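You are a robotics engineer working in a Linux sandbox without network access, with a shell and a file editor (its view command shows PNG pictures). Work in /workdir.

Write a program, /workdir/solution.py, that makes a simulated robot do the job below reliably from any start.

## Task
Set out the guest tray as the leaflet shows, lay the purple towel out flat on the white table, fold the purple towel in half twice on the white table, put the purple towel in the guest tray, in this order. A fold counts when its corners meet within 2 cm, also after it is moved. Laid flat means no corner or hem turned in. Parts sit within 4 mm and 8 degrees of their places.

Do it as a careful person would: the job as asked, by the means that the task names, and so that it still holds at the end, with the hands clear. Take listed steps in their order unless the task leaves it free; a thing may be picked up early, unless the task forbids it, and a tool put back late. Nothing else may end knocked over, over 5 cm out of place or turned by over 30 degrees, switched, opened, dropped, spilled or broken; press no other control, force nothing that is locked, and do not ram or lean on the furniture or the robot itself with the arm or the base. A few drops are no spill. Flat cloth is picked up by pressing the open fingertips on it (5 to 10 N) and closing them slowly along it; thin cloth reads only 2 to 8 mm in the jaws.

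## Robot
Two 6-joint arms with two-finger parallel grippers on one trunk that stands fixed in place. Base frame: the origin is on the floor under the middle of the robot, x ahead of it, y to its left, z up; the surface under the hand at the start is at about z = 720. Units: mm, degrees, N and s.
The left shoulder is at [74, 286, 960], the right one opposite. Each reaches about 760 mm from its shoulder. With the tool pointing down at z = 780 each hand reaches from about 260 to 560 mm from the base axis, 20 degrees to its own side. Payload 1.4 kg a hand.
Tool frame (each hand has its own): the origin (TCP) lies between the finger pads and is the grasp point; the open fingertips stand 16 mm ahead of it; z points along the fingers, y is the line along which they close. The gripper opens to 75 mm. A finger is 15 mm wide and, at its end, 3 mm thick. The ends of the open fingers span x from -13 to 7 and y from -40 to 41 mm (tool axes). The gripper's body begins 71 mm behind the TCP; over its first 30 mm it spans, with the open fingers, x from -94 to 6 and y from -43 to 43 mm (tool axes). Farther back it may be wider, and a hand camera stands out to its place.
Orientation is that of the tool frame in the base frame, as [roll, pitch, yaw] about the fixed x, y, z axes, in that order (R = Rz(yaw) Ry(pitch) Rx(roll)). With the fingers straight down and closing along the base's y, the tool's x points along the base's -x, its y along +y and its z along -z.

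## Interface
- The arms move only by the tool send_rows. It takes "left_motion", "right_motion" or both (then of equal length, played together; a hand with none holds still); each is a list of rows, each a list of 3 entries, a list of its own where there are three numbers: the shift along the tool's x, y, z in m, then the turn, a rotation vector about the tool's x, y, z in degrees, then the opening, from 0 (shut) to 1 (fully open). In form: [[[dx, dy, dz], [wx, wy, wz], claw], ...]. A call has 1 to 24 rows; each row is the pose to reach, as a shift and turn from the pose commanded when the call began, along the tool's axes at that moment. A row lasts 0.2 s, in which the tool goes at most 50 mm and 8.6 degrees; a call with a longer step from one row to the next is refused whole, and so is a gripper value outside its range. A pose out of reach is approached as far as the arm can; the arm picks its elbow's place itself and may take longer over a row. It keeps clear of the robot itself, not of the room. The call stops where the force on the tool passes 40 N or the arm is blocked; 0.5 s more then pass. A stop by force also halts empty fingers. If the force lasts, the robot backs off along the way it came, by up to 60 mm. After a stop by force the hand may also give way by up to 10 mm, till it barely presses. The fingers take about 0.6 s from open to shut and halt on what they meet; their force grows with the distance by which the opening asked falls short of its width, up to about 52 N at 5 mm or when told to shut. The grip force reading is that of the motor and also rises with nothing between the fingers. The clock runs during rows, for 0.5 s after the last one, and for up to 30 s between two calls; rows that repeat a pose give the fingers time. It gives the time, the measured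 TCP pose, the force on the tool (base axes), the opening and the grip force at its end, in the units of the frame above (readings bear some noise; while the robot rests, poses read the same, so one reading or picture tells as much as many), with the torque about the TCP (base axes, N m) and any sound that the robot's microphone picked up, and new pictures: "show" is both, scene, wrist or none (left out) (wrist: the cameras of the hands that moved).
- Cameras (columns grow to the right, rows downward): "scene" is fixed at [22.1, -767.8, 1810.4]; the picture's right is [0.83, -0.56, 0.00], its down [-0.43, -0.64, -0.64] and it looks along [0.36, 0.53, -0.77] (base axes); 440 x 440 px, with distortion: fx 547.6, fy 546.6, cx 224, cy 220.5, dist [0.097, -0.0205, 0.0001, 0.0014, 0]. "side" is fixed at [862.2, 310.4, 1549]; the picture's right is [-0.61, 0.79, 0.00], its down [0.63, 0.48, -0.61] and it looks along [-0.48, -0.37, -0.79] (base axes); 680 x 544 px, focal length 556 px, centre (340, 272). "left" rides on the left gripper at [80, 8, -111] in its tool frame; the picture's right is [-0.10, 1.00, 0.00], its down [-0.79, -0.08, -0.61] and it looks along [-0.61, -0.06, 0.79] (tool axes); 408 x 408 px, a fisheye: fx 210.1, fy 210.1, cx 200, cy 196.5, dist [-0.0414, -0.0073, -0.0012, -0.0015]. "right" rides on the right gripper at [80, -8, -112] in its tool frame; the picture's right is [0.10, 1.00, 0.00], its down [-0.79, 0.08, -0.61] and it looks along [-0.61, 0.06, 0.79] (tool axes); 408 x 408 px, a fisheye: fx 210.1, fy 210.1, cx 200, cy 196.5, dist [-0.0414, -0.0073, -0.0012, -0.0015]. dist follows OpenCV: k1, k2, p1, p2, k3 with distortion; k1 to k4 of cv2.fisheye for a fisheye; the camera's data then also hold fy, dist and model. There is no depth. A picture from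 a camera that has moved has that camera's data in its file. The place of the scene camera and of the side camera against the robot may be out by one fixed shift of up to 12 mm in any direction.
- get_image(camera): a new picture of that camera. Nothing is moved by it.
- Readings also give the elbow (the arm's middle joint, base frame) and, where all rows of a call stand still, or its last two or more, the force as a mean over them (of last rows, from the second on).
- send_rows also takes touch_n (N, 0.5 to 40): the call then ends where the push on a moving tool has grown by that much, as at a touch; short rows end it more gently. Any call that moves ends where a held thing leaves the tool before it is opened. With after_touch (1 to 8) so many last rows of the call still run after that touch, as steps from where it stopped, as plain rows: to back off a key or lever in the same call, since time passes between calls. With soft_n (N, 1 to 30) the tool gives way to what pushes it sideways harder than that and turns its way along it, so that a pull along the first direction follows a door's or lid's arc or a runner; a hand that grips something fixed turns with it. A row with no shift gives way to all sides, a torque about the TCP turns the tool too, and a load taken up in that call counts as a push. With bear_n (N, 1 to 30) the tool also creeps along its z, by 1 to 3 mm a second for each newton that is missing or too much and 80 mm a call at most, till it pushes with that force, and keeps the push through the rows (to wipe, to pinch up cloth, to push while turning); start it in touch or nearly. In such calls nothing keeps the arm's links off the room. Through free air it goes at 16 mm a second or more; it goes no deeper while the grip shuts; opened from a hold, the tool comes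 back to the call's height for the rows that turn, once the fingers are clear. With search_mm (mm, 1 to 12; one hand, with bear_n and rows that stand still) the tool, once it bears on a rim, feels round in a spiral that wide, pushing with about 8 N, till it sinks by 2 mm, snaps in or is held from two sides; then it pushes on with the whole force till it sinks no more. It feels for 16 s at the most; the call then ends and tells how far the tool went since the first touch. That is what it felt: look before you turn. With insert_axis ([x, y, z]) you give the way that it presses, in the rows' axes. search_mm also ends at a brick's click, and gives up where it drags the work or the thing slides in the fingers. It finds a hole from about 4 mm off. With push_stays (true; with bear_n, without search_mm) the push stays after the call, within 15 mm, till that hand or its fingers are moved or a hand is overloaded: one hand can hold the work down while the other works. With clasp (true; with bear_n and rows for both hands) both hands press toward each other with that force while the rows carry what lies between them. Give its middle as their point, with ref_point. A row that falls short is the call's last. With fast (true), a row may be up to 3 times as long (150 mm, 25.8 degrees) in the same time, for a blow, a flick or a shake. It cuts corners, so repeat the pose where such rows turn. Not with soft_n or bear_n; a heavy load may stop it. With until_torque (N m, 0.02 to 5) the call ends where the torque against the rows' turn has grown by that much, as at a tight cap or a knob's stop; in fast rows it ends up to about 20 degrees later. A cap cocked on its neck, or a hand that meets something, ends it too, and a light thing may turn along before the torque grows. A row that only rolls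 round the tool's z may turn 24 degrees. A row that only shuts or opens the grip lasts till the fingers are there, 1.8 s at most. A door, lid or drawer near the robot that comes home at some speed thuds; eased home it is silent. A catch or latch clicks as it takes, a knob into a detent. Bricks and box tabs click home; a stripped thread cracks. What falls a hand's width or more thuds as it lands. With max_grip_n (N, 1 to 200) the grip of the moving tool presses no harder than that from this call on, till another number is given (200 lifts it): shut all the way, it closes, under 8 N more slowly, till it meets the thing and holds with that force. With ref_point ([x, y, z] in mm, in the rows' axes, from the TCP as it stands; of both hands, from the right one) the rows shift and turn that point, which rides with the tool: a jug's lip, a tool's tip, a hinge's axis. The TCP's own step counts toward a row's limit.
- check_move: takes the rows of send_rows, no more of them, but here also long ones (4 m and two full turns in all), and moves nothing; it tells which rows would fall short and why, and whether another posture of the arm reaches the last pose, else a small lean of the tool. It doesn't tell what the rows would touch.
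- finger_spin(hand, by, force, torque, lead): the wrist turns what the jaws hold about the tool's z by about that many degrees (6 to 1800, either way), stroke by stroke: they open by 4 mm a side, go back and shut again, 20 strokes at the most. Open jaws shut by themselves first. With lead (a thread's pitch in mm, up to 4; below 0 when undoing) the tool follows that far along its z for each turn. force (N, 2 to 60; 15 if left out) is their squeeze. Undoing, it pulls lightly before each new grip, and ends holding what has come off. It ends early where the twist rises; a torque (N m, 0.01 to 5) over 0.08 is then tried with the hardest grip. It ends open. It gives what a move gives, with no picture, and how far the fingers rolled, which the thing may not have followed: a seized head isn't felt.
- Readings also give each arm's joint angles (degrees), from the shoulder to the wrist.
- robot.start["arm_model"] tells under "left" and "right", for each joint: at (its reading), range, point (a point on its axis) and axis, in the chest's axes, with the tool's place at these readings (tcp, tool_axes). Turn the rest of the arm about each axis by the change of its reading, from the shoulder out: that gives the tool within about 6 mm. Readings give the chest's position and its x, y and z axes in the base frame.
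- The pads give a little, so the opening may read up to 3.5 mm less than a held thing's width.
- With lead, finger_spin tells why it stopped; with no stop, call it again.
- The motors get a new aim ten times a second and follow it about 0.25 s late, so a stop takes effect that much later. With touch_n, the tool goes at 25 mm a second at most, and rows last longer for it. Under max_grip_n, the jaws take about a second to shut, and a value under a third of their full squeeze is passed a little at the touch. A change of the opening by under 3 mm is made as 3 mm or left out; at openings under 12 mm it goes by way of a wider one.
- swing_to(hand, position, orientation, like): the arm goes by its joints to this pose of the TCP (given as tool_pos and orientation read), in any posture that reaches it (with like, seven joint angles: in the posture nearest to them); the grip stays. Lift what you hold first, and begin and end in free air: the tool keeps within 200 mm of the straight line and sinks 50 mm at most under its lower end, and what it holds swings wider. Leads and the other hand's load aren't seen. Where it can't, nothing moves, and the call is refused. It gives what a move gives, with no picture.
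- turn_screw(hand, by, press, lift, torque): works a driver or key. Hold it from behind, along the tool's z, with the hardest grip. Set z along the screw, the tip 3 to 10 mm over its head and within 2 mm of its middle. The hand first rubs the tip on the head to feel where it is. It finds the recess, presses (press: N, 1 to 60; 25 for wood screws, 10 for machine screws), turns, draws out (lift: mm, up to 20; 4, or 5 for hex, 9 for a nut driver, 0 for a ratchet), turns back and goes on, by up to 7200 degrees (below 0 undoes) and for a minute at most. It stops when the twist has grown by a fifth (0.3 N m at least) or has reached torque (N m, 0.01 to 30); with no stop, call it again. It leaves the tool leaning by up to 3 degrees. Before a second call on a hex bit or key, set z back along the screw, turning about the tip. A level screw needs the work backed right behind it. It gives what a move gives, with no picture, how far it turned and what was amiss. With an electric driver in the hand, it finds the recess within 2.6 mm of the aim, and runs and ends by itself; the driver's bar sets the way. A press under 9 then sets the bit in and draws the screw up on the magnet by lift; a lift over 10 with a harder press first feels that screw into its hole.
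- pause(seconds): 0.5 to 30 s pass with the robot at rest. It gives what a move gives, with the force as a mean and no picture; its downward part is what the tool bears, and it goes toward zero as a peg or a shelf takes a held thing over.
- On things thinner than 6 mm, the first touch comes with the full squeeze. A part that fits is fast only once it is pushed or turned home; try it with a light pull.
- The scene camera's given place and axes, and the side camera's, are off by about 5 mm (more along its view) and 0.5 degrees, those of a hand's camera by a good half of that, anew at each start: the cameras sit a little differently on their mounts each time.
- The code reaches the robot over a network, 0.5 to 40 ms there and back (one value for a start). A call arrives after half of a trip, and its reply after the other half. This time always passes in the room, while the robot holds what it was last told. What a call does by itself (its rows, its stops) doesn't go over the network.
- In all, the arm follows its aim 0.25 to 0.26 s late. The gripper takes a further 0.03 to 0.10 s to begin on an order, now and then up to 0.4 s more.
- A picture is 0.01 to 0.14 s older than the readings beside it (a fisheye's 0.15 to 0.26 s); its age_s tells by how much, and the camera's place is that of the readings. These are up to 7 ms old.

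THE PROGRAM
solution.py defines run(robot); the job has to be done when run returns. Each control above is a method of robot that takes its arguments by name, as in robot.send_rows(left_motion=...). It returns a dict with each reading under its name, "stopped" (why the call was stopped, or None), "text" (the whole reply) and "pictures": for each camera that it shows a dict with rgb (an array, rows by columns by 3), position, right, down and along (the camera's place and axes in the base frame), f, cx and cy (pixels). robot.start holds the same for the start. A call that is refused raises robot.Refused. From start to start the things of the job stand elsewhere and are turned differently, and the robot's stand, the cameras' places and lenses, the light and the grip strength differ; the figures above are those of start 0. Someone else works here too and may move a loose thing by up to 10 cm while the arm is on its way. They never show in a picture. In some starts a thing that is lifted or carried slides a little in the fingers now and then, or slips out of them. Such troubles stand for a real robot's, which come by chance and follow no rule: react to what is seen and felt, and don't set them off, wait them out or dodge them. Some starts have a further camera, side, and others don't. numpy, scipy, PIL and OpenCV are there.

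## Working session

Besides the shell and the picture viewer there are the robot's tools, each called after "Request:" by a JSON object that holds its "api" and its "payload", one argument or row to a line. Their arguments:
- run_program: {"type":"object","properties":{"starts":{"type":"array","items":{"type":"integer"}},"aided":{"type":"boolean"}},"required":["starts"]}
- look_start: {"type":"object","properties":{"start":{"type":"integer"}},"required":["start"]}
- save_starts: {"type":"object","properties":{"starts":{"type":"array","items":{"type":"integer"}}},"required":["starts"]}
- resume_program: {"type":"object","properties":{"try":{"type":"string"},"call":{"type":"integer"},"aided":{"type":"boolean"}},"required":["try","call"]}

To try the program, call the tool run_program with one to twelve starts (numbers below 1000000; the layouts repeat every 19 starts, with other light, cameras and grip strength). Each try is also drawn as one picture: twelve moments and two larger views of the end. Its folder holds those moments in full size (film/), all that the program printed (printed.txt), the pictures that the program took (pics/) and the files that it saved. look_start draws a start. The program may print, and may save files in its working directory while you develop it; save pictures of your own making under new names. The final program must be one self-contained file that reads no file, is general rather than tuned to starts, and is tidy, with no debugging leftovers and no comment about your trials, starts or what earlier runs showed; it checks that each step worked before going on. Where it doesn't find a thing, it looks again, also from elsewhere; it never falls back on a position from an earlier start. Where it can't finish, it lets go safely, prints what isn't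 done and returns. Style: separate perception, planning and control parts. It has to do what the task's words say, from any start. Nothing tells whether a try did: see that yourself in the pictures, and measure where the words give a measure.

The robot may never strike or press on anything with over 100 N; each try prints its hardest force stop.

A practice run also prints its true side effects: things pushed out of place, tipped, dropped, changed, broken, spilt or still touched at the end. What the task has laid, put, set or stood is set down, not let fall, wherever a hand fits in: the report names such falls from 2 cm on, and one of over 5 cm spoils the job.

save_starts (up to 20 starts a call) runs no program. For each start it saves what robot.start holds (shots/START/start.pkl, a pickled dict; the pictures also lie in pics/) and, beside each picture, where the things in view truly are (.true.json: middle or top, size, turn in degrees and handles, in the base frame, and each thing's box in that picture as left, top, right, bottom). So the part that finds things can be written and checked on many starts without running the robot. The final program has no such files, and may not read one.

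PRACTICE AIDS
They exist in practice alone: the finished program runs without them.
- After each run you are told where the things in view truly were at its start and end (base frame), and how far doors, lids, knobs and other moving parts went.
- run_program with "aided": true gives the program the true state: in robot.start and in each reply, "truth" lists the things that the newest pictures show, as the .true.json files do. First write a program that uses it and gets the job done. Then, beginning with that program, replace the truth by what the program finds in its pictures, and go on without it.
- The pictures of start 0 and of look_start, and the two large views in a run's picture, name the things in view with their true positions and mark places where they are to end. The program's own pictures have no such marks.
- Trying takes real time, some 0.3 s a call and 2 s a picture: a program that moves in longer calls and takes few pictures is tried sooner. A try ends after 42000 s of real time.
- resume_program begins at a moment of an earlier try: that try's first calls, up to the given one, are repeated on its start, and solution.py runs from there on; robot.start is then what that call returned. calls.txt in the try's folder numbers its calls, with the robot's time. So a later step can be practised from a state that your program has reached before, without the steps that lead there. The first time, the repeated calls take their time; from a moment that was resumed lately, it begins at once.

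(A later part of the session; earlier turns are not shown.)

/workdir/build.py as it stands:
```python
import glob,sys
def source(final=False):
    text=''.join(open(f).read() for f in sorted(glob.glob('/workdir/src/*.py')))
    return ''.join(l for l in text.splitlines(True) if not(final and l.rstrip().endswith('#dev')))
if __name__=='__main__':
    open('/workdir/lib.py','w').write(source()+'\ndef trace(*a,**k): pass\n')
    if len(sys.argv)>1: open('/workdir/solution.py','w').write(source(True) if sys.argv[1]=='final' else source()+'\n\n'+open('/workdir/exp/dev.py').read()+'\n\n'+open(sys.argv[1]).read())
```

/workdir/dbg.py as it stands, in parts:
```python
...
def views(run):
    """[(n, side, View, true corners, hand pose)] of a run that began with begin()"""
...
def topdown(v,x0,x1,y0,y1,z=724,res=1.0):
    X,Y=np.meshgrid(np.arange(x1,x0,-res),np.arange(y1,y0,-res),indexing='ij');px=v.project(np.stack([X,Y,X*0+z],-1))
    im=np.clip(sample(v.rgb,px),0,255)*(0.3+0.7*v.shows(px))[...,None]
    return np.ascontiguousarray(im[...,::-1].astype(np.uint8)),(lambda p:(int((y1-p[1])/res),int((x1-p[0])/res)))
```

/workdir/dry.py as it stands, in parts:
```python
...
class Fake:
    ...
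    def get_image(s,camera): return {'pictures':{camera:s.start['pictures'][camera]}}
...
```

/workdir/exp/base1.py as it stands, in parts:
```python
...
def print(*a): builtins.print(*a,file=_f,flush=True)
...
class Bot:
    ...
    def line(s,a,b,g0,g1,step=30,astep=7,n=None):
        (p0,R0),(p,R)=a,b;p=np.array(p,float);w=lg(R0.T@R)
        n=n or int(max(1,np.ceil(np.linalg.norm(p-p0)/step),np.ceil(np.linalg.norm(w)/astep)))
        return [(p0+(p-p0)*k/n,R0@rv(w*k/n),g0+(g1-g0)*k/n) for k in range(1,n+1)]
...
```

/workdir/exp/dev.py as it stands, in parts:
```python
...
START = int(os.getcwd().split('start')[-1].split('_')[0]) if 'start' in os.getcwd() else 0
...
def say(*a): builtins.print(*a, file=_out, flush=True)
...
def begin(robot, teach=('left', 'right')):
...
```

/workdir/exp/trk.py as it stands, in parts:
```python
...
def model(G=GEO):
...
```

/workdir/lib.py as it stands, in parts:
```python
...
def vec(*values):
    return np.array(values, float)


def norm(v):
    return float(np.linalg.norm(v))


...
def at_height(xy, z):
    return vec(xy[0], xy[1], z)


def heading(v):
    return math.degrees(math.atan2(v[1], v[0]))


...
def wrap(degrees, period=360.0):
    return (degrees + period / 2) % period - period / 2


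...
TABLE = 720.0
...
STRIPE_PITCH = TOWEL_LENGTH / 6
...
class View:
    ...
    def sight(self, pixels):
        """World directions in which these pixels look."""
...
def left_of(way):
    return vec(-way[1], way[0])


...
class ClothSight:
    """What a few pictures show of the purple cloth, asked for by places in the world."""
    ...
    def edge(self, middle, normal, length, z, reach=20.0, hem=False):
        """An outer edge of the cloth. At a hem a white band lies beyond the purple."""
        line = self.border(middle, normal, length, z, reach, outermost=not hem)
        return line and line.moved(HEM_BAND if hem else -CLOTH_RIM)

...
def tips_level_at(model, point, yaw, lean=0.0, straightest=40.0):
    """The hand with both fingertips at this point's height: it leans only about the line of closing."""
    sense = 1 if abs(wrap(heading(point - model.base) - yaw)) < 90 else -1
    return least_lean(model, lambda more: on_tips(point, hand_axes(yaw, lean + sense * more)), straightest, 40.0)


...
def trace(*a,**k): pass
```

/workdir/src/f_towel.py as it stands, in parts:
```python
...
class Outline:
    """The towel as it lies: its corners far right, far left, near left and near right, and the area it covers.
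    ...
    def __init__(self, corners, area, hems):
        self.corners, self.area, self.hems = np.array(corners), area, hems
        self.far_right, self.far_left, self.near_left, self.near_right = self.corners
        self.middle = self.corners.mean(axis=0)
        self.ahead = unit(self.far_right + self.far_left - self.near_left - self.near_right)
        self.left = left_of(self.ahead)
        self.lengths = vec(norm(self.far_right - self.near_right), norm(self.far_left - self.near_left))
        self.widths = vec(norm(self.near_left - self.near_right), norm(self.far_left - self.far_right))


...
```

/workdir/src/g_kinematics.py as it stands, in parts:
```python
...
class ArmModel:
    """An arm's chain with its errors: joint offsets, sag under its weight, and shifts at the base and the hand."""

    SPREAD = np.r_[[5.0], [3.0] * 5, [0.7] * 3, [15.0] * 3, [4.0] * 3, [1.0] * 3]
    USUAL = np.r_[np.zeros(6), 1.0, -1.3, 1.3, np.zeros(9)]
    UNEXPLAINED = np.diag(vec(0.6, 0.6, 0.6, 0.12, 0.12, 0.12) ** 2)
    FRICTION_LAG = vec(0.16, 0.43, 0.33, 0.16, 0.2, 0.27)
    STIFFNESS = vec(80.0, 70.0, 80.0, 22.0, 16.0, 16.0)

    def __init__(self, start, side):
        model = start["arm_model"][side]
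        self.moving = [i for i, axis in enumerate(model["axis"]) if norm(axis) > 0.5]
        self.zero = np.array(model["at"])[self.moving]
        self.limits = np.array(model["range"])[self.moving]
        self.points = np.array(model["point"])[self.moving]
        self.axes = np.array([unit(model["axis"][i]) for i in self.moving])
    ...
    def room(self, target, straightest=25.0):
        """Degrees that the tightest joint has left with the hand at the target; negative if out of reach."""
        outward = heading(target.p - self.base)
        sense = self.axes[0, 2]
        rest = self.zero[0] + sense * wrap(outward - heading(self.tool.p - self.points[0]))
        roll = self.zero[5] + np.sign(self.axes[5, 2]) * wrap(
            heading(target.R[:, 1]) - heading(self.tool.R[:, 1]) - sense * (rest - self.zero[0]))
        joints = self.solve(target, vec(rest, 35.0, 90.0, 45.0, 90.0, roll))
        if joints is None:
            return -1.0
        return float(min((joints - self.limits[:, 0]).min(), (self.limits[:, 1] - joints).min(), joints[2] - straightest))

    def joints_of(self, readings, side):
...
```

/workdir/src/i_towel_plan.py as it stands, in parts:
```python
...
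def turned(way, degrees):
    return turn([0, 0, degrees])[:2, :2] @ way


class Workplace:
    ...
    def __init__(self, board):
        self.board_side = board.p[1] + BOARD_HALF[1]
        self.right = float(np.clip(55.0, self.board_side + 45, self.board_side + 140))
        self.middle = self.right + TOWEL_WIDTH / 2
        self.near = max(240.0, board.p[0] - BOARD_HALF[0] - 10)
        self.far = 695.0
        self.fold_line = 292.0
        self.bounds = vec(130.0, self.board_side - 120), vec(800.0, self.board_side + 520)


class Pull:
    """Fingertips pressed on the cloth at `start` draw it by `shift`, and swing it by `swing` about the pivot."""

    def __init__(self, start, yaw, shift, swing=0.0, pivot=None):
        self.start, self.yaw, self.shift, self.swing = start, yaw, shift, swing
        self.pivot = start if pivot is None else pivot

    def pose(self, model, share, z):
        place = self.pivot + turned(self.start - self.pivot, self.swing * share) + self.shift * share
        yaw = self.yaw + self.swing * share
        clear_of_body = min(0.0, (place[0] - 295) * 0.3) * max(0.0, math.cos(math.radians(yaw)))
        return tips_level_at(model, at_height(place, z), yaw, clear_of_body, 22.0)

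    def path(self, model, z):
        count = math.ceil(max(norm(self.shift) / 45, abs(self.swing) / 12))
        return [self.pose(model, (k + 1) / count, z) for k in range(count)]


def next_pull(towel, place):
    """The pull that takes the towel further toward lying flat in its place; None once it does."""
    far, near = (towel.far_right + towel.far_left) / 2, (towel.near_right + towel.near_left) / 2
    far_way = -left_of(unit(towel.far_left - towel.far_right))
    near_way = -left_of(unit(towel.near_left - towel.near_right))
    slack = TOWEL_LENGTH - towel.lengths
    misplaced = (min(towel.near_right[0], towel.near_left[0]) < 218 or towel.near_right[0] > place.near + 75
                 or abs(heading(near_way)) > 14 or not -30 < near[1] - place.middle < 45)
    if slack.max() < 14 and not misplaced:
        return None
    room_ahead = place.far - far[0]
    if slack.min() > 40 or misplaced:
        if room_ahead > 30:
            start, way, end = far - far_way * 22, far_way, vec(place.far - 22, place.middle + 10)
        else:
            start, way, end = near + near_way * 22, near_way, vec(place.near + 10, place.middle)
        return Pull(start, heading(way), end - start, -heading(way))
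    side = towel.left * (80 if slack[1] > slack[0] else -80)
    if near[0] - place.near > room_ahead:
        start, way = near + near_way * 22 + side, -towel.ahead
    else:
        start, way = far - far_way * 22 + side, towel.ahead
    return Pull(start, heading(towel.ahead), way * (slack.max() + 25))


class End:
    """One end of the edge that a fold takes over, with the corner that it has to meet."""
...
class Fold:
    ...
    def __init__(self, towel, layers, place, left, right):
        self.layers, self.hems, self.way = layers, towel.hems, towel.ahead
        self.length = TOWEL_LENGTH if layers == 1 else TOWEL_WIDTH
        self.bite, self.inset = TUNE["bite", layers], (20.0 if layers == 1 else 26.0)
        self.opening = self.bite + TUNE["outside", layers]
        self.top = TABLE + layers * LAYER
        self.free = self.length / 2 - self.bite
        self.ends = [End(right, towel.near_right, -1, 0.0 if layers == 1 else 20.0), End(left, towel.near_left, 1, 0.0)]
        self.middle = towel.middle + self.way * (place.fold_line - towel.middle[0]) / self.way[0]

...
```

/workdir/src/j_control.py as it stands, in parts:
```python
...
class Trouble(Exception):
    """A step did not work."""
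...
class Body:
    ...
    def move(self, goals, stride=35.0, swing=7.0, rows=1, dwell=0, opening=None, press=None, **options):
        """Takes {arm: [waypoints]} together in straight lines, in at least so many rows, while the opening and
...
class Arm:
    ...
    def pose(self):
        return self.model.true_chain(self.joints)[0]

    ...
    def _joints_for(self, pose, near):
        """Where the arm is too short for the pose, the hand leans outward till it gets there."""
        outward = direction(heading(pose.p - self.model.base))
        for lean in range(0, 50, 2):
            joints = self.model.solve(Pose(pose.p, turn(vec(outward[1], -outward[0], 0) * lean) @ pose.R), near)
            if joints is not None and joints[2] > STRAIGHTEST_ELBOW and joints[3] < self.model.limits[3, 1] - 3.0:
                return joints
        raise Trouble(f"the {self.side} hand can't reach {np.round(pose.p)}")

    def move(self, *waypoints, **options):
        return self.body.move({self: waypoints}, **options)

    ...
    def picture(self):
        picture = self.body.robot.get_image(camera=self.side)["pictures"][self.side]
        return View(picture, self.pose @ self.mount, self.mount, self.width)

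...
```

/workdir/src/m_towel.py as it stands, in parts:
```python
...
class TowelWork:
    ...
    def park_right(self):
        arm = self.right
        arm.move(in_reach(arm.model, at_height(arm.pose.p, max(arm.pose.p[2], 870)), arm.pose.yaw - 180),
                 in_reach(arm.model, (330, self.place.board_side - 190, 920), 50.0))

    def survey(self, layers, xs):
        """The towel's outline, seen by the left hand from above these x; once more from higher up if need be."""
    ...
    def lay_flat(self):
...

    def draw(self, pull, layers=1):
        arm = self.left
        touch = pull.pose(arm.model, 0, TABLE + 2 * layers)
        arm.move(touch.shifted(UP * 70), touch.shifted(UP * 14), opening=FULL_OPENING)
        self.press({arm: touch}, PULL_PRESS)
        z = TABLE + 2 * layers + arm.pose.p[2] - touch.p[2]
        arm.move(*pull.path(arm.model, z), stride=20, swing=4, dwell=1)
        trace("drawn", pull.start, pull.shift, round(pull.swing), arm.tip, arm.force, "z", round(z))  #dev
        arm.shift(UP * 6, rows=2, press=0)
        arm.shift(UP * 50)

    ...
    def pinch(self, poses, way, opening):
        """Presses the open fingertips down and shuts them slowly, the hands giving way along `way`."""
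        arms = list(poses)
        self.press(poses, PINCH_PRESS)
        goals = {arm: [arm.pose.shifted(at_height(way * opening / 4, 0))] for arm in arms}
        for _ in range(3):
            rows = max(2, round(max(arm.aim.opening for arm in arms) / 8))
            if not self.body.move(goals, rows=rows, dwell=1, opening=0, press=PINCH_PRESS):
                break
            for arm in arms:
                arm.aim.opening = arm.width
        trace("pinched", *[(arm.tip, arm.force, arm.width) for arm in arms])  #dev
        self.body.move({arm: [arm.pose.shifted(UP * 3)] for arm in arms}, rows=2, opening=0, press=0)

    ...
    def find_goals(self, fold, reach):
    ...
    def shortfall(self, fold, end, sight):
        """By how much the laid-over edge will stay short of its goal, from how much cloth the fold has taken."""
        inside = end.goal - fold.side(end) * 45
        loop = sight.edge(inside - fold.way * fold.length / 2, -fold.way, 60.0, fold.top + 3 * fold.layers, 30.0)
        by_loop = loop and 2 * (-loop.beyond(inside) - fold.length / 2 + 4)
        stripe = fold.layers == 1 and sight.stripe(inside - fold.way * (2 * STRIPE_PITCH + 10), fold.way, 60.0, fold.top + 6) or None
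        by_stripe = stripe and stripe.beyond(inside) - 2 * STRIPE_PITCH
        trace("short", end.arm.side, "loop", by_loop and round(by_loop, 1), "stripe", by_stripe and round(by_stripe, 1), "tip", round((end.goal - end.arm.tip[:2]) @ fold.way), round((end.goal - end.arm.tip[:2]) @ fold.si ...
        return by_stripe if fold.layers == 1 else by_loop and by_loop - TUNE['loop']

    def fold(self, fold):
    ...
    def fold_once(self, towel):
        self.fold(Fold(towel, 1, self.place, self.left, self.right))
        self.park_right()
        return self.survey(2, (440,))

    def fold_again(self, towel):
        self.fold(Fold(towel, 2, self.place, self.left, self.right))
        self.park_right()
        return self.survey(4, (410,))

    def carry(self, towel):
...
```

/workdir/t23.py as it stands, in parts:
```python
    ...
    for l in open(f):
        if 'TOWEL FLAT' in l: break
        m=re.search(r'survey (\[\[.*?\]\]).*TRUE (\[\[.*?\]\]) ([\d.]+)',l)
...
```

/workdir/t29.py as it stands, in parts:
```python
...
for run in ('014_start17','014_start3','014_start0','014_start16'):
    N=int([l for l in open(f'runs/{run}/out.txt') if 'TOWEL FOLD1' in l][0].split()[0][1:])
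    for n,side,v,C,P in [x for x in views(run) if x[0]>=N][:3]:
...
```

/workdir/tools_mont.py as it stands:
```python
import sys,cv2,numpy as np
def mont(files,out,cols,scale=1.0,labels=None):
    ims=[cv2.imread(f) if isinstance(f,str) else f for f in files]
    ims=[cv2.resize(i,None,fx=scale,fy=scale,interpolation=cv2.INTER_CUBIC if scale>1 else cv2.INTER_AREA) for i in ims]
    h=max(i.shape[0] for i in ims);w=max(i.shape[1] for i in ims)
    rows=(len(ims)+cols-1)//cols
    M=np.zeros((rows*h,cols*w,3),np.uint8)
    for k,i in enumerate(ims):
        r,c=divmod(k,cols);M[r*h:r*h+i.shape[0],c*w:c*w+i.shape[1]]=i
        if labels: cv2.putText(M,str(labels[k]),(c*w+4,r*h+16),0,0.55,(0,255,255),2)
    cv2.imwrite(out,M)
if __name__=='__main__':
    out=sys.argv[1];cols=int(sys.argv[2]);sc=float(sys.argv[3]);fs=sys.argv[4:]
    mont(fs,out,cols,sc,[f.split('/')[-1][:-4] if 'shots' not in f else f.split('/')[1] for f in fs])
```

View /workdir/tmp/a.png

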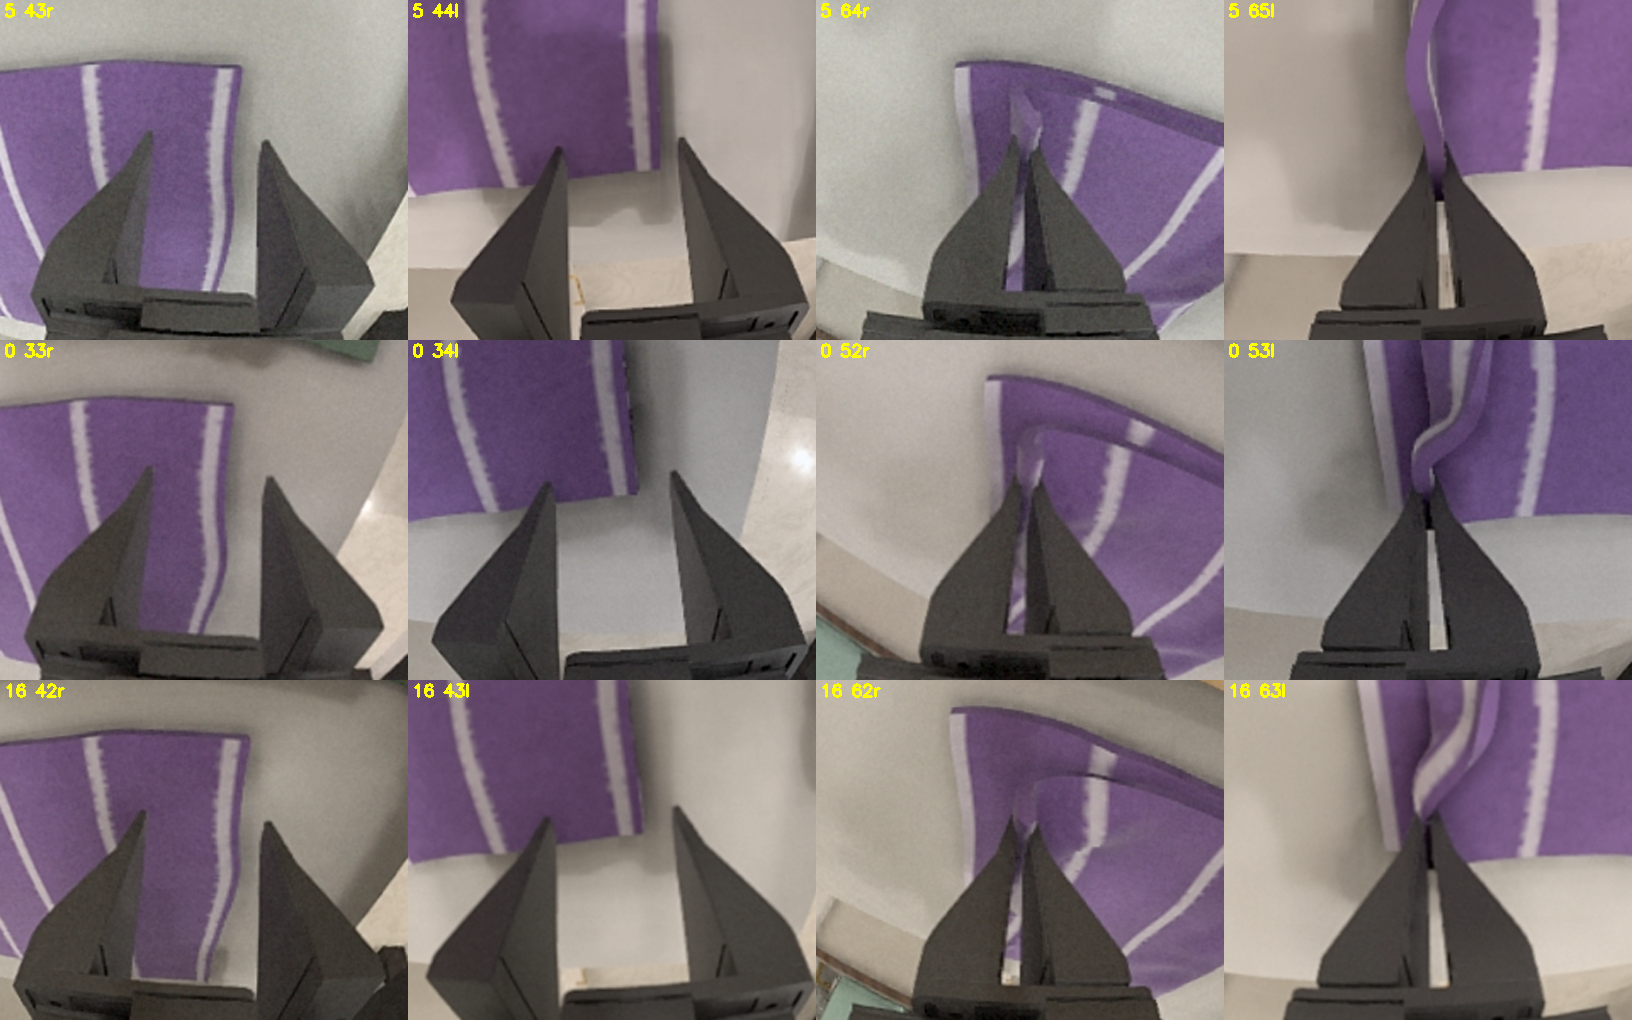

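```bash
cd /workdir; cat > t34.py <<'E'
import re,sys,numpy as np,glob
run=sys.argv[1];a,b=sys.argv[2:4]
for f in sorted(glob.glob(f'runs/{run}_start*/out.txt')):
    T=open(f).read()
    if 'TOWEL '+a not in T: continue
    T=T.split('TOWEL '+a)[1].split('TOWEL '+b)[0];o=[f.split('start')[1][:-8]];G=re.findall(r'goal (\S+) (\S+)(?: TRUE (\[\[.*?\]\]))?',T)
    for side in(0,1):
        o.append('RL'[side])
        for k in range(side,len(G),2):
            C=np.array(eval(G[k|1][2]))
            o.append('None' if G[k][1]=='None' else str((np.array(eval(G[k][1]))-C[side,:2]).tolist()).replace(' ',''))
    print(*o)
E
python t34.py 016 FLAT FOLD1
```

```text
0 R [6,7] None None None None L [1,4] [-1,-1] [-1,-1] [-1,0] [-2,8]
1 R [5,7] None None None None L [1,5] [1,-3] [3,-3] [2,-4] None
12 R [1,6] None None None None L [15,11] None None None None
15 R [2,8] [5,-2] [4,-3] [5,-3] [4,-4] L [-1,1] [-4,-2] [-4,-2] [-4,-1] [-5,2]
16 R [7,6] None None None None L [-2,4] [0,-2] [0,-2] [0,-2] [0,7]
17 R [4,4] [6,-7] [7,-7] [7,-7] [6,-10] L [4,6] None None None None
18 R [5,5] None None None None L [-2,4] [1,1] [1,0] None [0,-2]
2 R [3,8] None None None None L [3,7] [5,2] [6,2] [5,1] None
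3 R [2,4] [7,-1] [6,-2] [6,-2] [5,-3] L [4,2] None None None None
5 R [4,2] [5,1] [6,2] [6,1] [4,-1] L [5,11] None None None None
7 R [5,1] [6,-7] [6,-9] [6,-9] [6,-11] L [-1,6] None None None None
9 R [5,5] None None None None L [3,5] None None None None
```

```bash
cd /workdir; cat > t35.py <<'E'
from dbg import *
import re,sys
ims=[];lab=[]
for run in sys.argv[1:]:
    T=open(f'runs/{run}/out.txt').read().split('TOWEL FLAT')[1].split('TOWEL FOLD1')[0]
    G=re.findall(r'#(\d+) \S+ \S+ goal (\S+) (\S+)',T);V={x[0]:x for x in views(run)}
    for k in(2,3):
        n,side,v,C,P=V[int(G[k][0])];g=np.array(eval(G[k][1]),float);fl=-1 if side=='right' else 1
        im,px=topdown(v,g[0]-200,g[0]+40,g[1]-120,g[1]+120,724.5,.6);s=ClothSight(v)
        a=s.edge(g-vec(45,0),vec(0,fl),66,724.5,12);b=s.edge(g-vec(0,45*fl),vec(1,0),66,724.5,12,True)
        cv2.circle(im,px(g),4,(0,255,255),1)
        for l in(a,b):
            if l: cv2.line(im,px(l.point-left_of(l.normal)*33),px(l.point+left_of(l.normal)*33),(0,255,0),1)
        ims.append(im);lab.append(f'{run[9:]} {n}{side[0]} {G[k][2]}')
mont(ims,'tmp/a.png',4,1,lab)
E
python t35.py 016_start0 016_start12 016_start5 016_start9
```

```text
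(no output)
```

View /workdir/tmp/a.png

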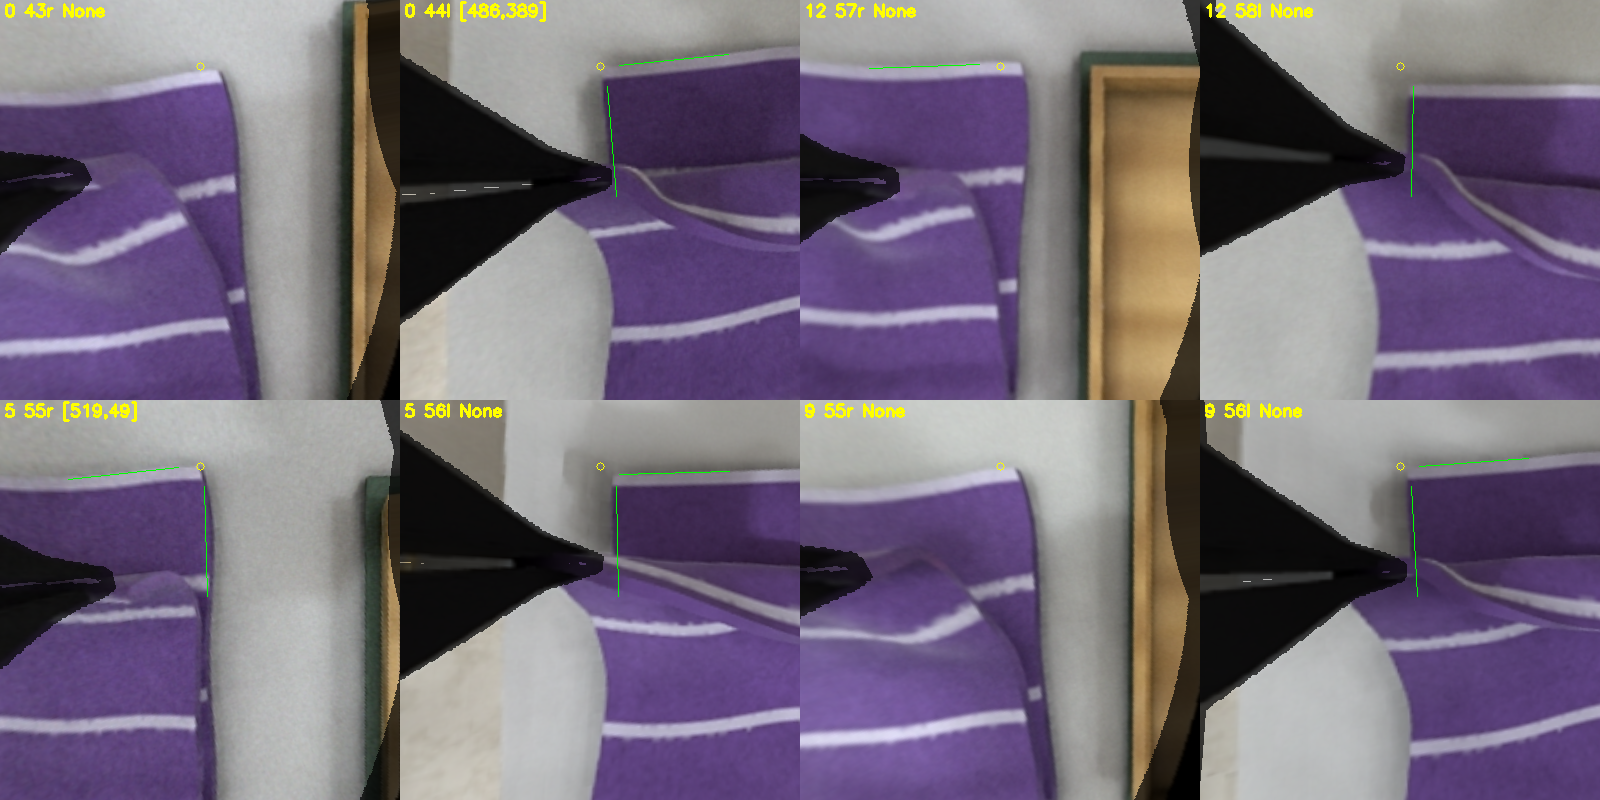

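```bash
cd /workdir; python - <<'E'
import re
def sub(f,a,b,c=1):
    s=open(f).read();assert s.count(a)>=1,(f,a);open(f,'w').write(s.replace(a,b) if c==0 else s.replace(a,b,c))
f='src/g_kinematics.py'
sub(f,'''        return float(min((joints - self.limits[:, 0]).min(), (self.limits[:, 1] - joints).min(), joints[2] - straightest))
''','''        return min(self.to_stops(joints).min(), joints[2] - straightest)

    def to_stops(self, joints):
        """Degrees that each joint has left, whether it is where it reads or where it seems to be."""
        both = np.array([joints, joints + self.errors[:6]])
        return np.minimum(both - self.limits[:, 0], self.limits[:, 1] - both).min(axis=0) - self.STOP_MARGIN
''')
sub(f,'''    STIFFNESS =''','''    STOP_MARGIN = vec(0.0, 0.0, 0.0, 6.0, 0.0, 0.0)
    STIFFNESS =''')
sub('src/j_control.py','joints[3] < self.model.limits[3, 1] - 3.0','self.model.to_stops(joints)[3] > 3.0')
f='src/f_towel.py'
sub(f,'''        self.lengths = vec(''','''        self.half = vec(self.ahead @ (self.far_right + self.far_left - 2 * self.middle),
                        self.left @ (self.far_left + self.near_left - 2 * self.middle)) / 2
        self.lengths = vec(''')
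f='src/i_towel_plan.py'
s=open(f).read()
a=s.index('class Pull:');b=s.index('def next_pull')
s=s[:a]+'''class Pull:
    """Fingertips pressed on the cloth draw it along. They begin at `start`, and each leg adds stations."""

    def __init__(self, start, yaw):
        self.stations = [(start, yaw)]

    def by(self, shift, swing=0.0):
        start, yaw = self.stations[-1]
        count = math.ceil(max(norm(shift) / 45, abs(swing) / 12))
        self.stations += [(start + shift * k / count, yaw + swing * k / count) for k in range(1, count + 1)]
        return self

    def around(self, lever, swing):
        """Swings about the point that lies `lever` from the fingers."""
        start, yaw = self.stations[-1]
        for angle in np.linspace(0, swing, math.ceil(abs(swing) / 12) + 1)[1:]:
            self.stations.append((start + lever - turned(lever, angle), yaw + angle))
        return self

    def poses(self, model, z):
        poses = []
        for place, yaw in self.stations:
            clear_of_body = min(0.0, (place[0] - 295) * 0.3) * max(0.0, math.cos(math.radians(yaw)))
            poses.append(tips_level_at(model, at_height(place, z), yaw, clear_of_body, 22.0))
        return poses


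'''+s[b:]
s=s.replace('return Pull(start, heading(way), end - start, -heading(way))','return Pull(start, heading(way)).by(end - start, -heading(way))')
s=s.replace('''    return Pull(start, heading(towel.ahead), way * (slack.max() + 25))
''','''    return Pull(start, heading(towel.ahead)).by(way * (slack.max() + 25))


def tow(towel, swing, target):
    """The pull that turns the towel by `swing` and takes its middle nearest to the target.

    Drawn by one edge, the cloth follows like a trailer: it stays flat, and turns about a point beyond its middle.
    """
    choices = []
    for way, half in zip((towel.ahead, towel.left, -towel.ahead, -towel.left), np.tile(towel.half, 2)):
        hitch = half - 30
        pivot = 0.32 * norm(towel.half) ** 2 / hitch
        rest = target - towel.middle - pivot * (turned(way, swing) - way)
        drawn = way * np.clip(rest @ way, 0, 140)
        yaw = wrap(heading(way) + swing / 2 + 20, 180) - 20 - swing / 2
        choices.append((norm(rest - drawn), Pull(towel.middle + way * hitch, yaw).by(drawn).around(-way * (hitch + pivot), swing)))
    return min(choices, key=lambda choice: choice[0])[1]


def next_turn(towel, place):
    """The pull that takes the doubled towel further toward lying with its hems on the right; None once it does."""
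    across_stripes = towel.ahead if towel.hems[0] else towel.left
    swing = -45 - wrap(heading(across_stripes) + 45, 180)
    if swing < -65:
        return tow(towel, swing / 2, towel.middle + vec(38, 90))
    off = towel.middle - place.turned
    if abs(swing) < 14 and min(towel.near_left[0], towel.near_right[0]) > 262 and off[0] < 50 and abs(off[1]) < 38:
        return None
    return tow(towel, swing, place.turned)
''')
s=s.replace('''        self.right = float(np.clip(55.0, self.board_side + 45, self.board_side + 140))
''','''        self.right = float(np.clip(20.0, self.board_side + 45, self.board_side + 100))
''')
s=s.replace('''        self.fold_line = 292.0
''','''        self.fold_lines = {1: 292.0, 2: 325.0}
        self.turned = vec(428.0, self.middle - 20)
''')
s=s.replace("place.fold_line - towel.middle[0]","place.fold_lines[layers] - towel.middle[0]")
s=s.replace('''        self.ends = [End(right, towel.near_right, -1, 0.0 if layers == 1 else 20.0), End(left, towel.near_left, 1, 0.0)]
''','''        leans = (0.0, 0.0) if layers == 1 else TUNE["leans"]
        self.ends = [End(right, towel.near_right, -1, leans[0]), End(left, towel.near_left, 1, leans[1])]
''')
open(f,'w').write(s)
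s=open(f).read().replace("swing = -45 - wrap(heading(across_stripes) + 45, 180)","swing = -45 - wrap(heading(across_stripes) + 45, 180)");open(f,'w').write(s)
f='src/m_towel.py'
sub(f,'''        touch = pull.pose(arm.model, 0, TABLE + 2 * layers)
''','''        touch = pull.poses(arm.model, TABLE + 2 * layers)[0]
''')
sub(f,'''        arm.move(*pull.path(arm.model, z), stride=20, swing=4, dwell=1)
        trace("drawn", pull.start, pull.shift, round(pull.swing), arm.tip, arm.force, "z", round(z))  #dev''','''        arm.move(*pull.poses(arm.model, z)[1:], stride=20, swing=4, dwell=1)
        trace("drawn", *[(s[0], round(s[1])) for s in (pull.stations[0], pull.stations[-1])], arm.tip, arm.force, "z", round(z))  #dev''')
sub(f,'''    def draw(self, pull, layers=1):''','''    def turn_doubled(self, towel):
        for _ in range(6):
            pull = next_turn(towel, self.place)
            if pull is None:
                return towel
            self.draw(pull, 2)
            towel = self.survey(2, (350, 480))
        raise Trouble("the towel isn't turned for its second fold")

    def draw(self, pull, layers=1):''')
sub(f,'''        stripe = fold.layers == 1 and sight.stripe(inside - fold.way * (2 * STRIPE_PITCH + 10), fold.way, 60.0, fold.top + 6) or None
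''','''        expected = 2 * STRIPE_PITCH + (0.8 * by_loop if loop else 15)
        stripe = fold.layers == 1 and sight.stripe(inside - fold.way * expected, fold.way, 60.0, fold.top + 6, 24.0) or None
''')
sub(f,'''        return by_stripe if fold.layers == 1 else by_loop and by_loop - TUNE['loop']''','''        return by_stripe and by_stripe - TUNE["stripe", end.flank] if fold.layers == 1 else by_loop and by_loop - TUNE['loop']''')
sub(f,'''        for _ in range(3):
            sights = self.find_goals(fold, 12.0)
            missing''','''        for reach in (26.0, 14.0, 14.0):
            sights = self.find_goals(fold, reach)
            missing''')
sub(f,"return self.survey(2, (440,))","return self.survey(2, (430,))")
open('exp/e14.py','w').write('''#        bite2 sense press leans loop
TABLEV={2:(40,1,4,(25,-20),10),3:(40,-1,0,(25,-20),10),7:(40,-1,4,(25,-20),10),9:(40,1,4,(30,-15),10),16:(32,1,0,(25,-20),10),0:(32,-1,4,(25,-20),10),5:(32,-1,0,(20,-25),10),15:(32,1,4,(25,-20),10),1:(40,1,0,(20,-25),10),12:(48,-1,4,(25,-20),10),17:(32,1,4,(30,-15),10),18:(48,-1,0,(25,-20),10)}
v=TABLEV.get(START%19,(40,1,4,(25,-20),10))
TUNE={("on",1):14,("on",2):12,("low",1):14,("low",2):14,"sweep":(22,15),('bite',1):30,('bite',2):v[0],('outside',1):18,('outside',2):18,'loop':v[4],'sense':v[1],'press':v[2],'opening':66.,'tail':10.,'leans':v[3],('stripe',1):4,('stripe',-1):0}
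def experiment(robot):
    rec,body,scene,L,R=begin(robot)
    w=TowelWork(body,scene)
    if rec.fake:
        C=[np.array(rec.truth['purple towel']['own_corners'])[:,:2]];p=w.place
        def rect(c,hx,hy,h=0,hems=(True,False)): return Outline([np.array(c)+turned(vec(a*hx,b*hy),h) for a,b in((1,-1),(1,1),(-1,1),(-1,-1))],1,hems)
        seq=[Outline(C[0],1,(True,False)),rect((p.near+205,p.middle),205,135),rect((394,p.middle),102,135),rect((432,p.middle+90),102,135,-43),rect(p.turned,135,102,4,(False,True)),rect((392,p.turned[1]),68,102,0,(False,True))]
        if C[0][:2,0].mean()<p.far-30: seq.insert(1,rect((p.far-120,p.middle),120,135))
        globals()['find_towel']=lambda *a:seq.pop(0)
        ClothSight.corner=ClothSight.edge=ClothSight.stripe=lambda *a:None;scene.look=lambda a:a.picture()
    say('variant',v,'yb',w.place.board_side)
    w.park_right()
    t=w.lay_flat();rec.towel('FLAT')
    t=w.fold_once(t);rec.towel('FOLD1')
    t=w.turn_doubled(t);rec.towel('TURNED')
    t=w.fold_again(t);rec.towel('FOLD2')
    w.carry(t);rec.towel('END','left');rec.get_image(camera='right')
''')
E
python build.py exp/e14.py; python dry.py 3 7 0 2>&1 | cut -c1-190 | grep -v 'corner\|goal\|short\|survey\|TOWEL'
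```

```text
===== 3
#8 t=24 w=0 taught
variant (40, -1, 0, (25, -20), 10) yb -99.30000000000001
#15 t=34 w=1 pressed [623,77,690] [0,1,-1] |
#18 t=38 w=1 drawn [643,67] -14 | [673,146] 0 | [669,147,623] [0,1,-1] z 627
#26 t=49 w=1 pressed [468,138,706] [0,1,-1] |
#29 t=54 w=2 drawn [477,136] 0 | [250,136] 0 | [257,133,682] [0,1,-1] z 679
#42 t=73 w=2 pressed [241,8,704] [0,0,1] | [237,255,716] [0,1,-1] |
#45 t=76 w=2 pinched [252,8,676] [0,0,1] 4.0 | [247,255,708] [0,1,-1] 4.0 |
#62 t=100 w=3 pressed [321,138,718] [0,1,-1] |
#65 t=105 w=3 drawn [322,136] 0 | [380,277] -45 | [378,276,703] [0,1,-1] z 703
#73 t=115 w=3 pressed [479,176,710] [0,1,-1] |
#77 t=123 w=4 drawn [485,177] -43 | [421,36] -90 | [421,36,681] [0,1,-1] z 680
#90 t=142 w=4 pressed [297,8,702] [0,0,1] | [288,192,713] [0,1,-1] |
#93 t=146 w=4 pinched [310,9,664] [0,0,1] 4.0 | [300,194,691] [0,1,-1] 4.0 |
#111 t=169 w=5 pressed [378,67,705] [0,1,-1] |
#114 t=173 w=5 pinched [379,67,666] [0,1,-1] 4.0 |
#118 t=181 w=5 over [462,-204,921] 4.0 TRUE [[630,-70,727],[698,193,723],[467,269,725],[429,14,723]] 0.54
#121 t=185 w=5 down [329,-203,749] 4.0 [0,1,-1] TRUE [[630,-70,727],[698,193,723],[467,269,725],[429,14,723]] 0.54
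#122 t=187 w=5 opened [303,-206,757] 66.0 [0,1,-1]
===== 7
#8 t=23 w=0 taught
variant (40, -1, 4, (25, -20), 10) yb 100.69999999999999
#15 t=34 w=1 pressed [526,280,705] [0,0,0] |
#18 t=39 w=1 drawn [535,282] -25 | [673,291] 0 | [656,295,660] [0,0,0] z 673
#26 t=49 w=1 pressed [468,285,708] [0,0,0] |
#29 t=54 w=1 drawn [477,281] 0 | [250,281] 0 | [259,278,689] [0,0,0] z 687
#42 t=72 w=2 pressed [241,145,690] [0,0,0] | [238,395,716] [0,0,0] |
#45 t=76 w=2 pinched [251,141,631] [0,0,0] 4.0 | [249,393,706] [0,0,0] 4.0 |
#62 t=100 w=3 pressed [317,282,719] [0,0,0] |
#65 t=105 w=3 drawn [322,281] 0 | [380,422] -45 | [377,420,707] [0,0,0] z 711
#73 t=115 w=3 pressed [479,319,712] [0,0,0] |
#76 t=122 w=3 drawn [485,322] -43 | [421,181] -90 | [419,179,689] [0,0,0] z 685
#89 t=140 w=4 pressed [298,147,686] [0,0,0] | [293,333,715] [0,0,0] |
#92 t=144 w=4 pinched [309,142,614] [0,0,0] 4.0 | [304,332,696] [0,0,0] 4.0 |
#110 t=166 w=5 pressed [377,205,709] [0,0,0] |
#113 t=170 w=5 pinched [381,205,684] [0,0,0] 4.0 |
#117 t=178 w=5 over [463,-5,919] 4.0 TRUE [[498,149,727],[612,396,723],[398,512,725],[316,268,723]] 0.54
#120 t=182 w=5 down [327,-2,749] 4.0 [0,0,0] TRUE [[498,149,727],[612,396,723],[398,512,725],[316,268,723]] 0.54
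#122 t=185 w=5 opened [298,0,739] 66.0 [0,0,0]
===== 0
#8 t=22 w=0 taught
variant (32, -1, 4, (25, -20), 10) yb 50.69999999999999
#15 t=33 w=0 pressed [478,273,710] [0,0,0] |
#18 t=38 w=1 drawn [482,273] 15 | [250,231] 0 | [260,228,686] [0,0,0] z 683
#31 t=57 w=1 pressed [242,100,695] [0,0,-1] | [239,346,716] [0,0,0] |
#34 t=60 w=1 pinched [251,97,647] [0,0,-1] 4.0 | [249,344,708] [0,0,0] 4.0 |
#51 t=84 w=2 pressed [323,232,720] [0,0,0] |
#54 t=89 w=2 drawn [322,231] 0 | [380,372] -45 | [376,370,707] [0,0,0] z 708
#62 t=99 w=2 pressed [479,270,712] [0,0,0] |
#65 t=106 w=2 drawn [485,272] -43 | [421,131] -90 | [418,130,688] [0,0,0] z 684
#78 t=124 w=3 pressed [293,99,692] [0,0,-1] | [288,284,715] [0,0,0] |
#81 t=128 w=3 pinched [303,95,633] [0,0,-1] 4.0 | [297,283,697] [0,0,0] 4.0 |
#99 t=151 w=3 pressed [377,157,707] [0,0,0] |
#102 t=155 w=4 pinched [381,157,678] [0,0,0] 4.0 |
#106 t=163 w=4 over [513,-55,921] 4.0 TRUE [[713,147,727],[669,414,723],[427,391,725],[495,143,723]] 0.53
#109 t=167 w=4 down [380,-54,756] 4.0 [0,0,0] TRUE [[713,147,727],[669,414,723],[427,391,725],[495,143,723]] 0.53
#111 t=170 w=4 opened [345,-47,729] 66.0 [0,0,0]
```

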